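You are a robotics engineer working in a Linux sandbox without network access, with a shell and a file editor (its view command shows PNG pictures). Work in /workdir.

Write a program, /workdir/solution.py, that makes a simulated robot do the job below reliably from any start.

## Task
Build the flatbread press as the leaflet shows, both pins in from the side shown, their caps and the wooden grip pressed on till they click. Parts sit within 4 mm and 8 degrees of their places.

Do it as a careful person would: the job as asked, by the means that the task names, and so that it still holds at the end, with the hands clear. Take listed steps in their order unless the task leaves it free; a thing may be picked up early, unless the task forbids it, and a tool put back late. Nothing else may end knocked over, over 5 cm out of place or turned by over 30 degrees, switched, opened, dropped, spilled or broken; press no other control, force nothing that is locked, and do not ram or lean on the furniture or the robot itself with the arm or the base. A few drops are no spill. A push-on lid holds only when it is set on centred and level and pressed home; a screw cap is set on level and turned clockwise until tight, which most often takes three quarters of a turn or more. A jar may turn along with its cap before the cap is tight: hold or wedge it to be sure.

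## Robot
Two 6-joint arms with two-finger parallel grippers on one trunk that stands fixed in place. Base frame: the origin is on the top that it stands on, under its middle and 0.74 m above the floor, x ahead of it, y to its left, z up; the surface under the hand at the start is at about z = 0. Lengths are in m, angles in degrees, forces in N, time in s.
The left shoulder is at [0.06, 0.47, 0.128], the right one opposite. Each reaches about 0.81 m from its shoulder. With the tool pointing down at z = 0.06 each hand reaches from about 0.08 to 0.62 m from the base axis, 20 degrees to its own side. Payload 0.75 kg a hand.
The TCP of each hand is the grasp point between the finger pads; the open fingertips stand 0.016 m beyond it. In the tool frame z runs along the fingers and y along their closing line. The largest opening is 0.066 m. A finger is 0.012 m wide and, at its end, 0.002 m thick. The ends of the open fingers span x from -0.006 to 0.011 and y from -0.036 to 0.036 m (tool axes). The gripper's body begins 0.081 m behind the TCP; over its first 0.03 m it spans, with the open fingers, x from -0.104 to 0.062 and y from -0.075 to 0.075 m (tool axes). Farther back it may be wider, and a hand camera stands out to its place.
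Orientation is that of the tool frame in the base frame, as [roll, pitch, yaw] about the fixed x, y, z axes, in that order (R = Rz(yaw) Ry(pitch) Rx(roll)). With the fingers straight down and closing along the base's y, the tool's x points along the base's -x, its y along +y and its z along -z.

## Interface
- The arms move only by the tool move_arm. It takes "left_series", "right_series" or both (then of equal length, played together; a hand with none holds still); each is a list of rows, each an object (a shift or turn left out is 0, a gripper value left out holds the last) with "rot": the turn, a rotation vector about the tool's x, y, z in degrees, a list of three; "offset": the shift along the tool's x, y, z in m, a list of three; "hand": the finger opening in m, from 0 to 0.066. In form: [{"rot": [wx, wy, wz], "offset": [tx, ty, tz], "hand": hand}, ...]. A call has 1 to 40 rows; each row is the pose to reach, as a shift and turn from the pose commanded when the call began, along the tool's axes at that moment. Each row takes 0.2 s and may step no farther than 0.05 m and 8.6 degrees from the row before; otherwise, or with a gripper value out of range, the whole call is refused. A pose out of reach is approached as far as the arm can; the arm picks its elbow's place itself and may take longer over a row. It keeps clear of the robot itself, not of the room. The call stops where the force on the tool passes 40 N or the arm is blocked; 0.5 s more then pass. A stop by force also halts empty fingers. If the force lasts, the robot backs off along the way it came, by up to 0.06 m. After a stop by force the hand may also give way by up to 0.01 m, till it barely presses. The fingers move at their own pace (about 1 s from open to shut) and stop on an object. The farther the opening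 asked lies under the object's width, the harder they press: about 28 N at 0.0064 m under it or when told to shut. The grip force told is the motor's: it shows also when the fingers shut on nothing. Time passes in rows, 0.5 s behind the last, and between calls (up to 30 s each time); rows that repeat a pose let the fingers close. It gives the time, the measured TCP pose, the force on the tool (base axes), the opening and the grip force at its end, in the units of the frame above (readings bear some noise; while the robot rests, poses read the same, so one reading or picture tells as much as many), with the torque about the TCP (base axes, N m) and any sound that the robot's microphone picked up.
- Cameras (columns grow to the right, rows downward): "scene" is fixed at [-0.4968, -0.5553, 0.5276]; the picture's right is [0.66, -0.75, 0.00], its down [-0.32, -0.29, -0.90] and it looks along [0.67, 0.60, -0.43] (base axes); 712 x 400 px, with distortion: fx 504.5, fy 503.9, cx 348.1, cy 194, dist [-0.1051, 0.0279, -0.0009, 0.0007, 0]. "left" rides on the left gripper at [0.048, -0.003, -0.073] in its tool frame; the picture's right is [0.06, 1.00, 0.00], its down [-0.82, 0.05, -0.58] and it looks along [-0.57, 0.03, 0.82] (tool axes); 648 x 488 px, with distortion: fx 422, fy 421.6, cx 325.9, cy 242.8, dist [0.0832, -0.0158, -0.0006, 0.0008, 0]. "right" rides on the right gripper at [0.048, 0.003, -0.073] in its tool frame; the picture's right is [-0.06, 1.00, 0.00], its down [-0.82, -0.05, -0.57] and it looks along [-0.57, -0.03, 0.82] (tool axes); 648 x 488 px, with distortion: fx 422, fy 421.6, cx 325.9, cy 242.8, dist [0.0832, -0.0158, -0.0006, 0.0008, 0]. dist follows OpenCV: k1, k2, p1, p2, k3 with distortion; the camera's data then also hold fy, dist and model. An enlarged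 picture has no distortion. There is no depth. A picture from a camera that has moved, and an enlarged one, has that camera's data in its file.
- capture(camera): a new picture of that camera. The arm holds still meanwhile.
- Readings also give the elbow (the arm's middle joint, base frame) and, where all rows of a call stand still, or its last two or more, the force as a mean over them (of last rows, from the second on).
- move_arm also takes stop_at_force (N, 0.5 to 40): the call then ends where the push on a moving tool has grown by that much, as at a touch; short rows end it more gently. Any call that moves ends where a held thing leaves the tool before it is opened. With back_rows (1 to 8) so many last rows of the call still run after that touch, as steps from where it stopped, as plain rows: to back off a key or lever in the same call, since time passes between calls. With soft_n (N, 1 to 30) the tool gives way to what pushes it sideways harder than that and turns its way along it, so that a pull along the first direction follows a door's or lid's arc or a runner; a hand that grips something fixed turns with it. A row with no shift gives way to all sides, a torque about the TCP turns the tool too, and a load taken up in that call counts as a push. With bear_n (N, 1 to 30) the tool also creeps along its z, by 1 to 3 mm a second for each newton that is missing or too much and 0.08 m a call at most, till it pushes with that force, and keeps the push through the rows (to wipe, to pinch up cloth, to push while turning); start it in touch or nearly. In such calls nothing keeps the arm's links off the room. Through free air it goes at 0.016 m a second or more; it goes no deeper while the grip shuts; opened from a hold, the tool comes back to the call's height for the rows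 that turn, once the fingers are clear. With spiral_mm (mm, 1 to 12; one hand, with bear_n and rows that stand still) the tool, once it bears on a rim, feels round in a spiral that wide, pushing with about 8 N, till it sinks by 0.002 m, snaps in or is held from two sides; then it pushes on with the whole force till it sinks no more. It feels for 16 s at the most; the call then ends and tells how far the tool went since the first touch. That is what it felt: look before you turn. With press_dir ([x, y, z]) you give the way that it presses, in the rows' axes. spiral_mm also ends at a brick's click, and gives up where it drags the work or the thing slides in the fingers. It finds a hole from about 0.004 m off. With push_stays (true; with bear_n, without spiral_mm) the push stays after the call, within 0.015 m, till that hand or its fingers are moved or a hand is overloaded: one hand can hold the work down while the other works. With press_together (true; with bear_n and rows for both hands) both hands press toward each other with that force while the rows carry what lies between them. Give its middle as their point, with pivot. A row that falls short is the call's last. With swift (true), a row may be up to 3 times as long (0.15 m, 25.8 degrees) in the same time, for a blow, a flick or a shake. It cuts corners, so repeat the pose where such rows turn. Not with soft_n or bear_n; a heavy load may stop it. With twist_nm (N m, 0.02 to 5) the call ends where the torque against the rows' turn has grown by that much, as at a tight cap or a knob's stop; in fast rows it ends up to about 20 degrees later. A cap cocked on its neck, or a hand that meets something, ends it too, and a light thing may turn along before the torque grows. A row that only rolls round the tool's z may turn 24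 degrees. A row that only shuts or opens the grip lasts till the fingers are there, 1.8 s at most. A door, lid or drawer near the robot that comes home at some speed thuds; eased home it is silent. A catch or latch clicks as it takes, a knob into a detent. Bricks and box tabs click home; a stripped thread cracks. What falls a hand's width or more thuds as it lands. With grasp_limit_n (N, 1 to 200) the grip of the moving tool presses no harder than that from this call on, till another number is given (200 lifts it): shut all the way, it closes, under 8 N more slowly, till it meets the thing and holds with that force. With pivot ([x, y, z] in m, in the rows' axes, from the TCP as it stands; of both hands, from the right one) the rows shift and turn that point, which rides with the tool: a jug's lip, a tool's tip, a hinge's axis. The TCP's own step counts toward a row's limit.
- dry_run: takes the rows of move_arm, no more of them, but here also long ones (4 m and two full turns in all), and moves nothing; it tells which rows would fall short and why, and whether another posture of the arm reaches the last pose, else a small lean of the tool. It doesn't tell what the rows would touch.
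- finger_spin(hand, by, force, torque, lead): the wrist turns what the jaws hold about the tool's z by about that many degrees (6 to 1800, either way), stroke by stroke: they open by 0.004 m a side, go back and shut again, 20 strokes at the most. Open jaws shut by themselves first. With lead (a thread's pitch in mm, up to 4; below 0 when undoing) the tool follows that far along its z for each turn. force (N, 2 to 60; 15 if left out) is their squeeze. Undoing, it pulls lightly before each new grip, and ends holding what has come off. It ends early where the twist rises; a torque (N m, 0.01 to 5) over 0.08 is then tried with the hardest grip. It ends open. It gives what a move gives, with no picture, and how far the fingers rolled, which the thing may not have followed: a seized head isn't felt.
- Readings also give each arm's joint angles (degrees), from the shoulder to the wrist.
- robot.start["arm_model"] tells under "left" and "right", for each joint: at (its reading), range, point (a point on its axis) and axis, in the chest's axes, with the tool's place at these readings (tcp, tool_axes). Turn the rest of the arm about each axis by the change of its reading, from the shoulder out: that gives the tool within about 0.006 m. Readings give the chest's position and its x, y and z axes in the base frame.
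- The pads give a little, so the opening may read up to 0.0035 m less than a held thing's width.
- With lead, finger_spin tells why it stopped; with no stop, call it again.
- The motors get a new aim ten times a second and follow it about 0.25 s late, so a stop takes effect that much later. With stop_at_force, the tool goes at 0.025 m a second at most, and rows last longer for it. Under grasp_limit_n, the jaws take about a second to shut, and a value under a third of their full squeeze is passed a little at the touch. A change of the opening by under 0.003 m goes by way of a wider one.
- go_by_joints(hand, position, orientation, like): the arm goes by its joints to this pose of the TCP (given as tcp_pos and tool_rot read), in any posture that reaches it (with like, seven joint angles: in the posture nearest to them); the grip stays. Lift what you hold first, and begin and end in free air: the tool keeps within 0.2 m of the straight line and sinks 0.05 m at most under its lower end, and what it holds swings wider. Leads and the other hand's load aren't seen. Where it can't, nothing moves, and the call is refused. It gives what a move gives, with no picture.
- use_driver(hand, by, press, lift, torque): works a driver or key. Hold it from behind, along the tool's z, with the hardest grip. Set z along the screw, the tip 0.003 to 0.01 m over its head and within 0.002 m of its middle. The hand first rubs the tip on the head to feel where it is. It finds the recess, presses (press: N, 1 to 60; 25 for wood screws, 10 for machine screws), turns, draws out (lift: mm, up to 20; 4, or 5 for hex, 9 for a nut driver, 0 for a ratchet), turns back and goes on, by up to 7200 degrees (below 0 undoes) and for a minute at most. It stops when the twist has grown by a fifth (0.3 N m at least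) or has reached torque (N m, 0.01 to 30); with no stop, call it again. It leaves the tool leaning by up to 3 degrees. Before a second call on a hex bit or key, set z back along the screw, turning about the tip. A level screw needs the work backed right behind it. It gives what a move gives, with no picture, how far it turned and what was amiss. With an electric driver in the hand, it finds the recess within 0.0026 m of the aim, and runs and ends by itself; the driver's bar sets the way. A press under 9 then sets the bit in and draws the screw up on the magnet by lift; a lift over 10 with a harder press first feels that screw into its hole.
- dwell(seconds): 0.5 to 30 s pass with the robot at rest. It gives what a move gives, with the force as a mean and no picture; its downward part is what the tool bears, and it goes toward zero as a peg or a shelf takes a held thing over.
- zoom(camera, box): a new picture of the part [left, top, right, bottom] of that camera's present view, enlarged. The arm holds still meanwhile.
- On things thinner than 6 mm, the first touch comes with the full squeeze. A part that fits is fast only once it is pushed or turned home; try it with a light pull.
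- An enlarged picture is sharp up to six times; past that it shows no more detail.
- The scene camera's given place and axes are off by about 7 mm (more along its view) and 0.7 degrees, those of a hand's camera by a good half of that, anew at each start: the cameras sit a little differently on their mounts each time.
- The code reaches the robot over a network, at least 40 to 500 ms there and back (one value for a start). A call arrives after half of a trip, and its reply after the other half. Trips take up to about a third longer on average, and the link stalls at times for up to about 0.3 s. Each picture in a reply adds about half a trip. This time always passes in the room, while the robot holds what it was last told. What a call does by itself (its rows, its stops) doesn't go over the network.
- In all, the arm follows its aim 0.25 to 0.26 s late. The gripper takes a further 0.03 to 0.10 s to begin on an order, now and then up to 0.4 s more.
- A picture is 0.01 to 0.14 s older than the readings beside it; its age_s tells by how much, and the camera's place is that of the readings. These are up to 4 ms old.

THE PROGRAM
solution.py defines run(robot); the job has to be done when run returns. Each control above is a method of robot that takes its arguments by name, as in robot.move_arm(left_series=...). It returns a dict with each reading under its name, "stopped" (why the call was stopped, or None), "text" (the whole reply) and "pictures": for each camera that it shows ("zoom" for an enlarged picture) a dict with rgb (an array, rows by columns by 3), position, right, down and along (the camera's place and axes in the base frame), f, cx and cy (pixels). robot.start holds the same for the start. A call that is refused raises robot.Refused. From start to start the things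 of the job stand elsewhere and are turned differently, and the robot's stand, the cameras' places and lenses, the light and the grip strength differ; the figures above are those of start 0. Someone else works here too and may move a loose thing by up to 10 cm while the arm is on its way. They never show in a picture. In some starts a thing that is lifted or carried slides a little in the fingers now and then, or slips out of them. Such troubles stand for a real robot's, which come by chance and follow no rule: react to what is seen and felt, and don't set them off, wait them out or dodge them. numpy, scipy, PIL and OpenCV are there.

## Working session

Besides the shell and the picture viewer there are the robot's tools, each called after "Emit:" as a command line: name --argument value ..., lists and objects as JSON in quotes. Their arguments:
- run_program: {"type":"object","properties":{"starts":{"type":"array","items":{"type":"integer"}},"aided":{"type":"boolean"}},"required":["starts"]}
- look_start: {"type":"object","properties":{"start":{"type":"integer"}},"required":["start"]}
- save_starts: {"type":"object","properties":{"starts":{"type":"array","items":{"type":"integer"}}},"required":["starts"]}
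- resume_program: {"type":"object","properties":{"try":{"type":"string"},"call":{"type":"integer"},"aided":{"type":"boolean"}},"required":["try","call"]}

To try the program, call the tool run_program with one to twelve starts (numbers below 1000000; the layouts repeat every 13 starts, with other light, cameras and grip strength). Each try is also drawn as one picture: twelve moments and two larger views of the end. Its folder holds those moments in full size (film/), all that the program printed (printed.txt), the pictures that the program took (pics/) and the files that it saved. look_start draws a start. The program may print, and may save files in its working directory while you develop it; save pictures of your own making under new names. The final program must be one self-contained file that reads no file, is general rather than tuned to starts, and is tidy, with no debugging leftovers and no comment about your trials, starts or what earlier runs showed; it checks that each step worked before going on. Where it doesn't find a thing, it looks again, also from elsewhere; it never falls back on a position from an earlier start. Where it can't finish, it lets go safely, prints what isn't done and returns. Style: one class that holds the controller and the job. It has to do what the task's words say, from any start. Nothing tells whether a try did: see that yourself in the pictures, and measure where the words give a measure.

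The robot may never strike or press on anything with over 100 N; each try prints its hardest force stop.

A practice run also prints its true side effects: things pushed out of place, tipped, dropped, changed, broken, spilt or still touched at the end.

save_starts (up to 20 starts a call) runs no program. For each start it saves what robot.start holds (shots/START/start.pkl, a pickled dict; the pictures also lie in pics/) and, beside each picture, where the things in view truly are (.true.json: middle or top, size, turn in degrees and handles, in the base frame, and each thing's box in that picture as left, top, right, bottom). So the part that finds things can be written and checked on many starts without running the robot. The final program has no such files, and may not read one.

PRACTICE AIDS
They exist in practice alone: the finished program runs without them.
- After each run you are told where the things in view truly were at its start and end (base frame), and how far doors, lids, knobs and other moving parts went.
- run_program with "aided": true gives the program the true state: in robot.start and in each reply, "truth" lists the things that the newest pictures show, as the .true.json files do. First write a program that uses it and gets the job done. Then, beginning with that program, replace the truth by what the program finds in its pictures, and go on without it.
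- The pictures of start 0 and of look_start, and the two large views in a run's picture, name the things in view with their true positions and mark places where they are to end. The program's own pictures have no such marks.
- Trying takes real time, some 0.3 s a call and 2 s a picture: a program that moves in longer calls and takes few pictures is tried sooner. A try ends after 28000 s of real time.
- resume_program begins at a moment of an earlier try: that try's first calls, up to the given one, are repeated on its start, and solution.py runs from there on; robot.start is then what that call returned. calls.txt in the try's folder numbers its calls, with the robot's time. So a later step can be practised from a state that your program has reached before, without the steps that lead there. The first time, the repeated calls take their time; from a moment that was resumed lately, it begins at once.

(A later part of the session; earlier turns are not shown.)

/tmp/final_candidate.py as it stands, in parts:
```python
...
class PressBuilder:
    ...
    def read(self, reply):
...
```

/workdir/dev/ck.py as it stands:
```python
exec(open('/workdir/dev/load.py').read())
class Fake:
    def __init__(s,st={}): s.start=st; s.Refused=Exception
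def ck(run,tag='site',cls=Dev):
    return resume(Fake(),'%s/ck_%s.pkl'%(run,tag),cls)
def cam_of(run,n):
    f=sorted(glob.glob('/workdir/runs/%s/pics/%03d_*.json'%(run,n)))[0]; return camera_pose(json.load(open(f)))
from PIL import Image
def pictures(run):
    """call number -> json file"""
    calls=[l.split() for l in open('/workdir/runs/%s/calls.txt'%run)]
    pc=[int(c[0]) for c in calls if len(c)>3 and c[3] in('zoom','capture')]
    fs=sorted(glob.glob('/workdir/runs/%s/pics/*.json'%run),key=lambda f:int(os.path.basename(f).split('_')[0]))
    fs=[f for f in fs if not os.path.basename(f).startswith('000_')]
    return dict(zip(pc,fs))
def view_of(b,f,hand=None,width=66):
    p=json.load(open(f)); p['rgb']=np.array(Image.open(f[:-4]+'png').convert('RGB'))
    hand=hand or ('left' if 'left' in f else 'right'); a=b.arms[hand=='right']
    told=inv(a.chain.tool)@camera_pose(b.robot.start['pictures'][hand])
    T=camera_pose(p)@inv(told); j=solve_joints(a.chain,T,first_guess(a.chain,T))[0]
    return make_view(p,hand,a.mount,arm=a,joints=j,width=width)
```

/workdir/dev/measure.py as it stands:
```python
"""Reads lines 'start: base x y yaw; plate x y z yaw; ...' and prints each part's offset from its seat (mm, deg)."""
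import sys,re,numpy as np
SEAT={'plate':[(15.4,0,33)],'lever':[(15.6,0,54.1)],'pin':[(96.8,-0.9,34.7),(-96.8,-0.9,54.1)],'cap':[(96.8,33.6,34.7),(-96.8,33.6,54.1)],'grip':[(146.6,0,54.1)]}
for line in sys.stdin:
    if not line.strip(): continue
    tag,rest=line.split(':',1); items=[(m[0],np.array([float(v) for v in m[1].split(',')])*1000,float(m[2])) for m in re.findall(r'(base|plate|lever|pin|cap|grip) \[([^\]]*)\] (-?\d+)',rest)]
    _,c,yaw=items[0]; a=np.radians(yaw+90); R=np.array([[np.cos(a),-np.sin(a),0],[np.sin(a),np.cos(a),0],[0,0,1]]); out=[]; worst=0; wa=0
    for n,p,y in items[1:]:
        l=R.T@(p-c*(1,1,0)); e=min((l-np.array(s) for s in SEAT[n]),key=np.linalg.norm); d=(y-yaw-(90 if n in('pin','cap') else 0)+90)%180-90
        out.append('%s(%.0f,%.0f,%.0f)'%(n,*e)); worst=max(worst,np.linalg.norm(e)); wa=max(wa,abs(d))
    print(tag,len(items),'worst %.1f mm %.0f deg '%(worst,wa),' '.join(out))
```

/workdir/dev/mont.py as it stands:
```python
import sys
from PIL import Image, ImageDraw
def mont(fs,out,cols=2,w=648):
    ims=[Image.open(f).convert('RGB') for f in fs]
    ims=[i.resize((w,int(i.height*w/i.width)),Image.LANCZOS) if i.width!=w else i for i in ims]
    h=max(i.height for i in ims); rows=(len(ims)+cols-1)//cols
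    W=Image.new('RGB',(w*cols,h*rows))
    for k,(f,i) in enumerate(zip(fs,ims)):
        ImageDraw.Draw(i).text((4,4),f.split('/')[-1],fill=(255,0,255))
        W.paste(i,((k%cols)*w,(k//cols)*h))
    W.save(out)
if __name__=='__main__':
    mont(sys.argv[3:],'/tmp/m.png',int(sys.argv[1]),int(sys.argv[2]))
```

```bash
cd /workdir; cp solution.py old/solution_058.py; rm -rf old/src_058; cp -r src old/src_058; cmp solution.py runs/058_start96/solution.py && echo same; python3 dev/measure.py <<'E'
96: base [0.185,-0.003,0.033] 171; plate [0.181,-0.018,0.033] 172; lever [0.183,-0.017,0.054] 171; pin [0.199,0.093,0.053] -99; pin [0.168,-0.098,0.033] -100; grip [0.163,-0.147,0.054] 171; cap [0.201,-0.104,0.033] 80; cap [0.231,0.088,0.053] -99
97: base [0.24,0.067,0.033] 130; plate [0.228,0.057,0.033] 131; lever [0.229,0.058,0.054] 130; pin [0.165,0.006,0.033] 41; pin [0.312,0.131,0.053] -140; grip [0.128,-0.027,0.054] 130; cap [0.334,0.106,0.053] -140; cap [0.187,-0.019,0.033] -139
98: base [0.216,0.088,0.033] -168; plate [0.22,0.073,0.033] -168; lever [0.219,0.073,0.054] -168; pin [0.194,0.182,0.053] -78; pin [0.235,-0.007,0.033] -78; grip [0.247,-0.055,0.054] -168; cap [0.226,0.189,0.053] -78; cap [0.267,0.0,0.033] -78
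99: base [0.229,0.051,0.033] 49; plate [0.217,0.061,0.033] 49; lever [0.218,0.061,0.054] 50; pin [0.157,0.116,0.033] 139; pin [0.304,-0.011,0.053] 139; grip [0.118,0.146,0.054] 50; cap [0.135,0.091,0.033] 139; cap [0.283,-0.036,0.053] 139
100: base [0.255,0.067,0.033] -137; plate [0.266,0.055,0.033] -136; lever [0.265,0.056,0.054] -138; pin [0.189,0.138,0.053] -47; pin [0.32,-0.005,0.033] -48; grip [0.354,-0.041,0.054] -138; cap [0.344,0.017,0.033] -47; cap [0.213,0.16,0.053] -47
101: base [0.25,-0.025,0.033] 14; plate [0.245,-0.01,0.033] 14; lever [0.246,-0.011,0.054] 14; pin [0.227,0.069,0.033] 104; pin [0.275,-0.119,0.053] 104; grip [0.213,0.116,0.054] 14; cap [0.195,0.061,0.033] 104; cap [0.243,-0.127,0.053] 104
102: base [0.189,0.056,0.033] -1; plate [0.188,0.071,0.033] 0; lever [0.188,0.071,0.054] -1; pin [0.191,0.152,0.033] 90; pin [0.189,-0.041,0.053] 89; grip [0.19,0.202,0.054] -1; cap [0.158,0.152,0.033] -90; cap [0.156,-0.041,0.053] 90
103: base [0.203,0.021,0.033] -5; plate [0.205,0.036,0.033] -5; lever [0.205,0.035,0.054] -6; pin [0.214,0.116,0.033] 84; pin [0.196,-0.076,0.053] 85; grip [0.217,0.166,0.054] -6; cap [0.181,0.119,0.033] 84; cap [0.163,-0.073,0.053] 85
104: base [0.248,0.048,0.033] 167; plate [0.245,0.033,0.033] 167; lever [0.245,0.033,0.054] 167; pin [0.268,0.143,0.053] -103; pin [0.225,-0.046,0.033] 77; grip [0.215,-0.095,0.054] 167; cap [0.257,-0.053,0.033] 77; cap [0.3,0.135,0.053] -103
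105: base [0.238,0.03,0.033] -27; plate [0.245,0.044,0.033] -27; lever [0.244,0.045,0.054] -27; pin [0.283,0.116,0.033] 63; pin [0.195,-0.057,0.053] 63; grip [0.303,0.161,0.054] -27; cap [0.166,-0.042,0.053] 63; cap [0.253,0.131,0.033] -117
106: base [0.238,-0.039,0.033] 29; plate [0.232,-0.024,0.033] 30; lever [0.231,-0.026,0.054] 29; pin [0.193,0.047,0.033] 119; pin [0.286,-0.123,0.053] 119; grip [0.168,0.089,0.054] 29; cap [0.257,-0.139,0.053] 119; cap [0.164,0.031,0.033] 119
109: base [0.193,0.022,0.033] 170; plate [0.19,0.007,0.033] 170; lever [0.191,0.008,0.054] 170; pin [0.209,0.118,0.053] -100; pin [0.175,-0.073,0.033] -101; grip [0.167,-0.121,0.054] 170; cap [0.207,-0.079,0.033] 79; cap [0.241,0.112,0.053] -100
E
python3 dev/mont.py 3 620 $(for s in 96 97 98 99 100 101 102 103 104 105 106 109; do ls runs/058_start$s/film/11_*; done)
```

```text
same
96 8 worst 2.7 mm 1 deg  plate(0,-2,0) lever(-1,0,-0) pin(-0,-0,-1) pin(-0,-1,-2) grip(-1,1,-0) cap(0,-2,-2) cap(-0,-2,-1)
97 8 worst 3.3 mm 1 deg  plate(0,-0,0) lever(-1,-0,-0) pin(-0,-1,-2) pin(1,-2,-1) grip(-0,0,-0) cap(-0,-3,-1) cap(-1,-2,-2)
98 8 worst 3.0 mm 0 deg  plate(0,1,0) lever(-0,-0,-0) pin(0,-1,-1) pin(0,-0,-2) grip(-0,1,-0) cap(0,-3,-1) cap(-0,-2,-2)
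99 8 worst 3.7 mm 1 deg  plate(0,0,0) lever(-1,-0,-0) pin(0,-1,-2) pin(-0,-2,-1) grip(-1,1,-0) cap(0,-2,-2) cap(-1,-3,-1)
100 8 worst 3.1 mm 1 deg  plate(1,-0,0) lever(-1,-0,-0) pin(-0,1,-1) pin(0,-1,-2) grip(-0,-1,-0) cap(0,-3,-2) cap(0,-1,-1)
101 8 worst 2.4 mm 0 deg  plate(0,1,0) lever(-1,0,-0) pin(-0,0,-2) pin(-0,-1,-1) grip(-1,2,-0) cap(-0,-1,-2) cap(-0,-2,-1)
102 8 worst 2.7 mm 1 deg  plate(-0,1,0) lever(-1,1,-0) pin(-1,1,-2) pin(-0,-1,-1) grip(-1,2,-0) cap(-1,-1,-2) cap(-1,-2,-1)
103 8 worst 3.7 mm 1 deg  plate(-0,-1,0) lever(-1,-1,-0) pin(-1,-2,-2) pin(-0,-1,-1) grip(-1,-1,-0) cap(-1,-3,-2) cap(-0,-2,-1)
104 8 worst 2.8 mm 0 deg  plate(-0,0,0) lever(-0,0,-0) pin(-0,-1,-1) pin(-0,-0,-2) grip(0,0,-0) cap(-0,-2,-2) cap(0,-3,-1)
105 8 worst 2.4 mm 0 deg  plate(0,0,0) lever(0,1,-0) pin(0,-0,-2) pin(-0,-0,-1) grip(-0,2,-0) cap(-0,-2,-1) cap(0,-1,-2)
106 8 worst 3.3 mm 1 deg  plate(1,-2,0) lever(-1,-0,-0) pin(0,-1,-2) pin(0,-0,-1) grip(-1,-1,-0) cap(0,-2,-1) cap(0,-3,-2)
109 8 worst 2.8 mm 1 deg  plate(-0,-0,0) lever(-1,0,-0) pin(-1,-0,-1) pin(-0,-0,-2) grip(-1,-1,-0) cap(0,-2,-2) cap(-0,-2,-1)
```

View /tmp/m.png

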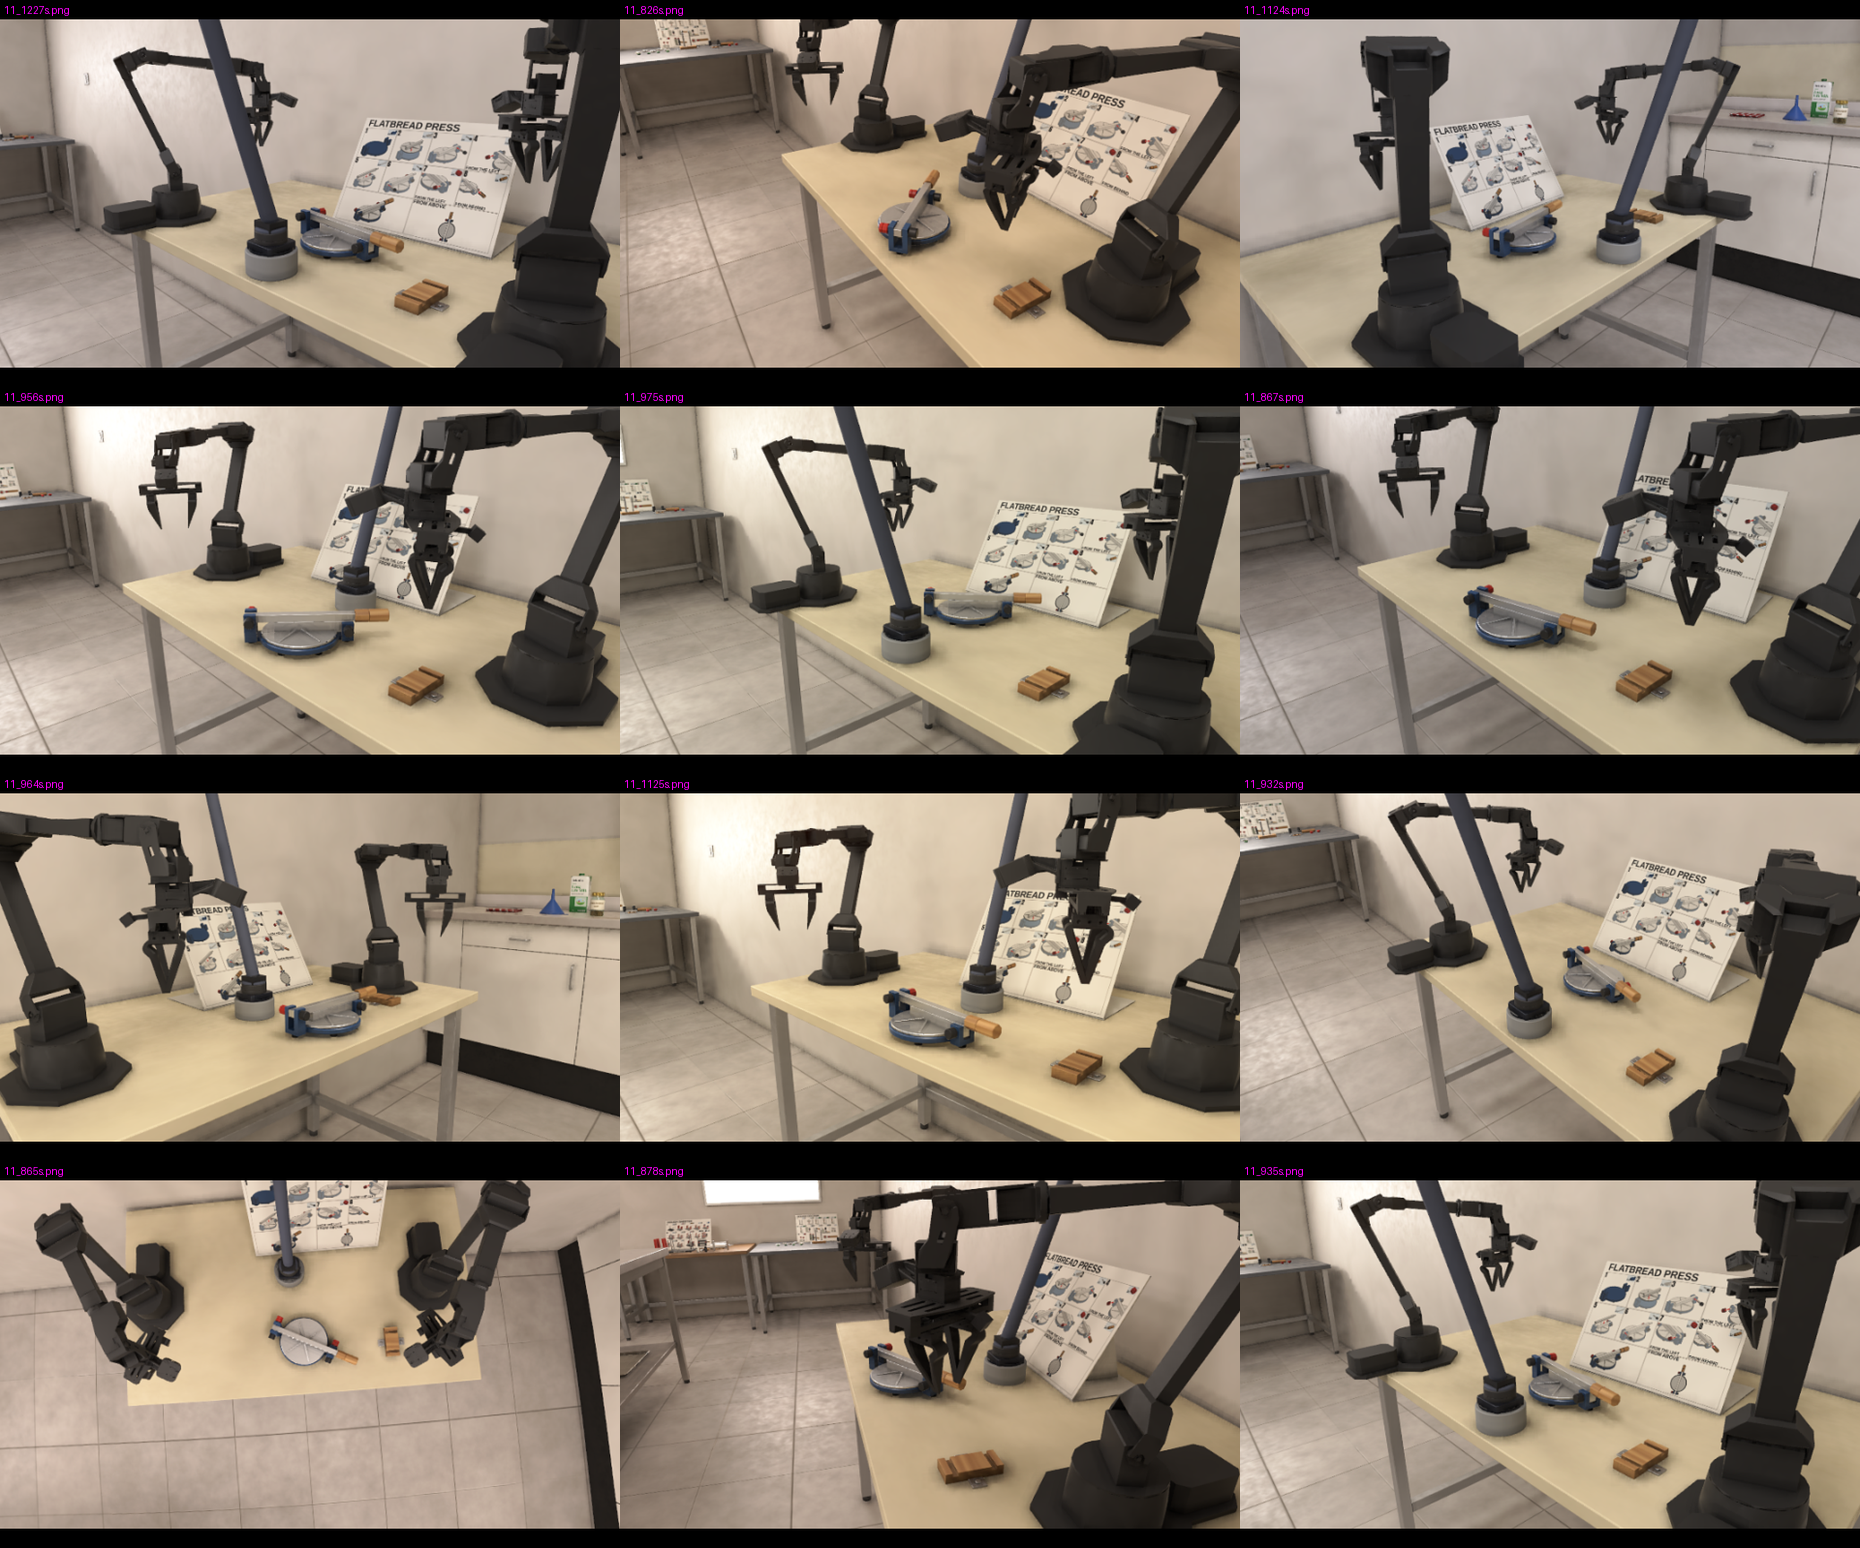

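```bash
cd /workdir; cat > /tmp/ev.py <<'E'
exec(open('/workdir/dev/ck.py').read())
import sys
run=sys.argv[1]; P=pictures(run); out=[]
for l in open('/workdir/runs/%s/calls.txt'%run):
    c=l.split()
    if len(c)>3 and float(sys.argv[2])<=float(c[1])<=float(sys.argv[3]) and int(c[0]) in P: out.append('%s@%s:%s'%(c[0],c[1],os.path.basename(P[int(c[0])])[:-5]))
print(run,' '.join(out))
E
python3 /tmp/ev.py 058_start103 150 420; python3 /tmp/ev.py 058_start98 450 720; ls runs/058_start103/film runs/058_start98/film
```

```text
058_start103 59@167.3:079_right 71@189.9:093_zoom 75@201.1:098_left 91@233.5:117_zoom 95@244.1:121_right 110@270.7:138_zoom 115@280.4:144_zoom 123@292.1:153_right 135@313.4:166_right 137@318.6:168_zoom 142@328.6:174_zoom 150@341.0:183_right 162@362.5:196_zoom 170@376.5:204_zoom 171@377.1:205_zoom 174@381.3:208_zoom 175@381.9:210_zoom 180@388.8:215_zoom 181@389.4:216_zoom 183@391.9:218_zoom 184@392.5:219_zoom 187@396.4:222_zoom 188@397.1:223_zoom 191@401.0:226_zoom 192@401.6:227_zoom 193@402.5:229_zoom 194@403.1:230_zoom 196@405.5:232_zoom 197@406.1:233_zoom 200@410.4:236_zoom 201@411.0:237_zoom
058_start98 297@455.3:334_zoom 298@455.5:335_zoom 303@461.6:340_zoom 304@461.8:341_zoom 306@463.5:343_zoom 307@463.7:344_zoom 313@471.9:350_left 314@472.1:351_zoom 349@530.8:388_zoom 351@537.4:391_zoom 357@549.3:397_zoom 365@557.2:405_zoom 378@577.1:419_zoom 387@594.0:428_left 388@594.1:429_zoom 392@598.4:434_left 393@598.6:435_zoom 398@604.0:440_zoom 399@604.2:441_zoom 402@607.2:444_zoom 403@607.4:445_zoom 405@609.1:447_zoom 406@609.2:448_zoom 408@610.9:450_zoom 409@611.1:451_zoom 415@619.3:457_left 416@619.5:458_zoom 428@634.8:471_zoom 429@634.9:472_zoom 435@650.4:478_right 440@660.1:483_right 468@700.9:513_right 472@708.0:517_right
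runs/058_start103/film:
00_0s.png
01_39s.png
02_80s.png
03_119s.png
04_207s.png
05_290s.png
06_362s.png
07_499s.png
08_690s.png
09_849s.png
10_993s.png
11_1125s.png

runs/058_start98/film:
00_0s.png
01_39s.png
02_83s.png
03_138s.png
04_198s.png
05_276s.png
06_383s.png
07_537s.png
08_737s.png
09_862s.png
10_1011s.png
11_1124s.png
```

```bash
cd /workdir/runs; python3 ../dev/mont.py 4 450 058_start103/pics/{138_zoom,144_zoom,153_right,166_right}.png 058_start98/pics/{343_zoom,344_zoom,350_left,351_zoom}.png  058_start98/pics/{450_zoom,451_zoom,457_left,458_zoom}.png; sed -n 116,136p 058_start103/calls.txt | tr '\n' ';'
```

```text
116 282.7 s move_arm;117 283.2 s dry_run;118 283.6 s dry_run;119 286.6 s move_arm;120 288.5 s move_arm;121 290.1 s move_arm;122 291.7 s move_arm;123 292.1 s capture;124 294.1 s move_arm;125 296.3 s move_arm;126 297.8 s move_arm;127 299.2 s move_arm;128 301.6 s move_arm;129 303.2 s move_arm;130 303.7 s dry_run;131 304.2 s dry_run;132 307.3 s move_arm;133 310.5 s move_arm;134 312.9 s move_arm;135 313.4 s capture;136 318.2 s move_arm;
```

View /tmp/m.png

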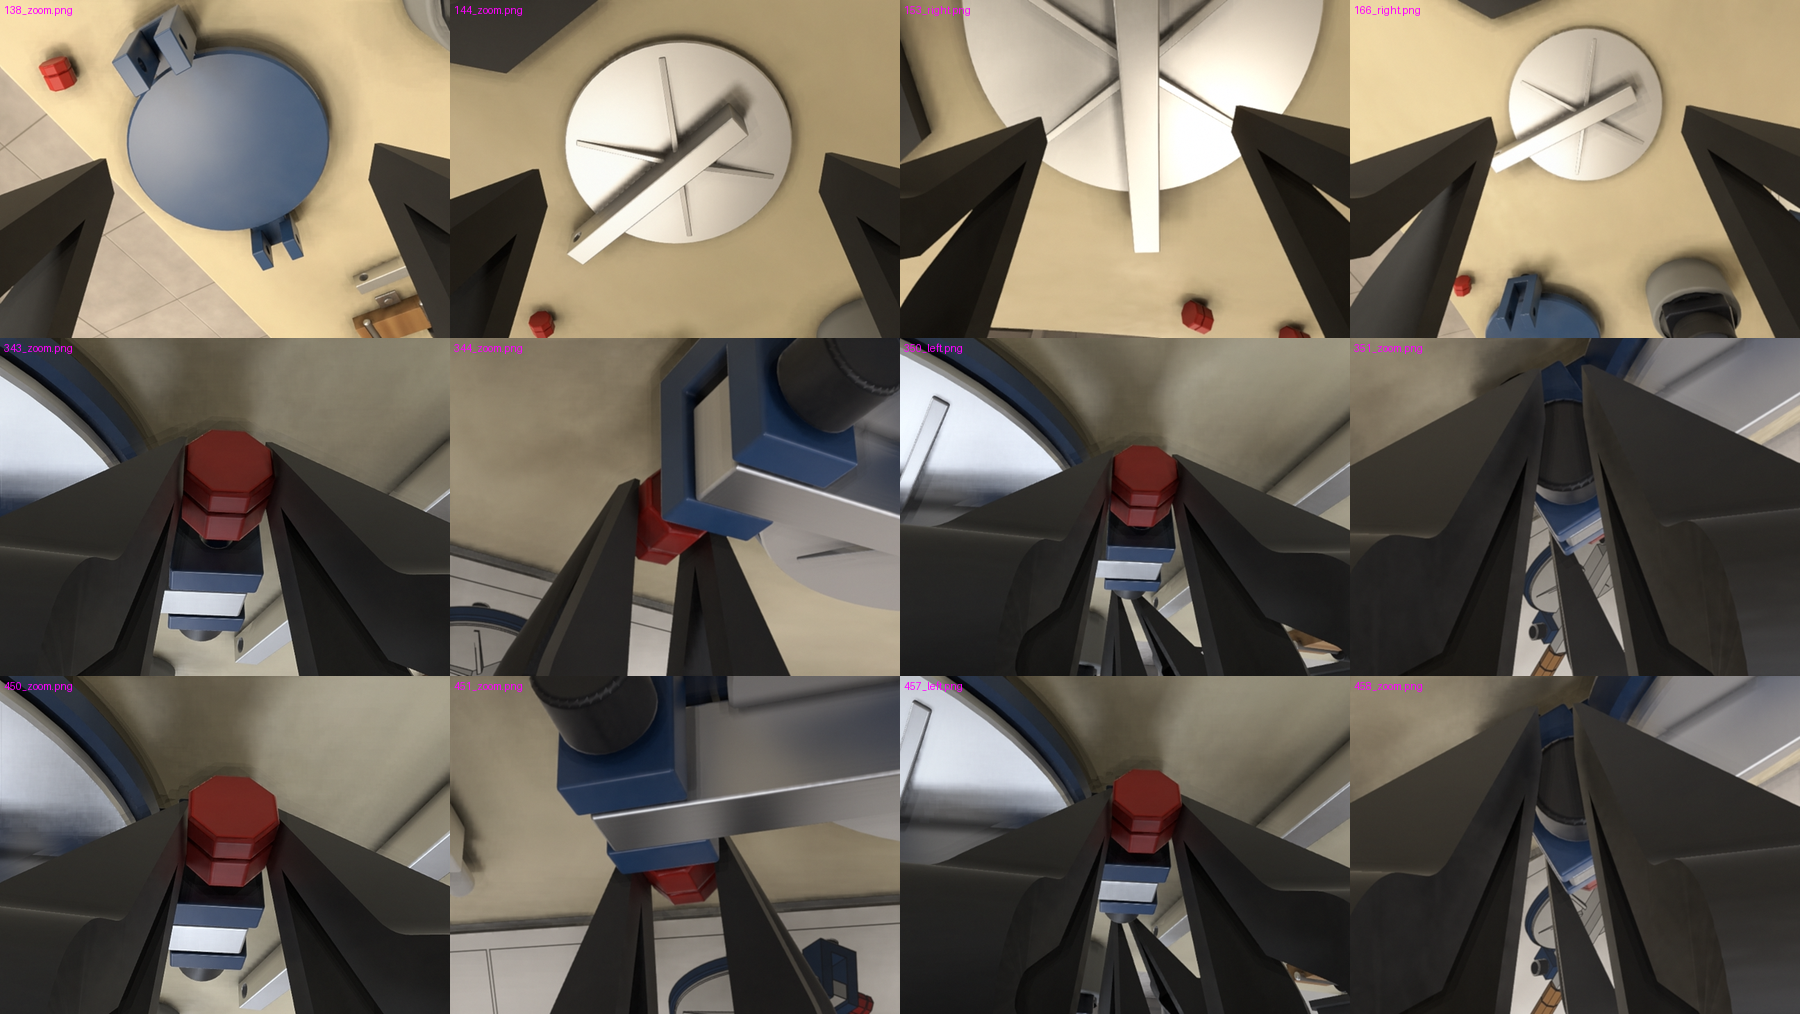

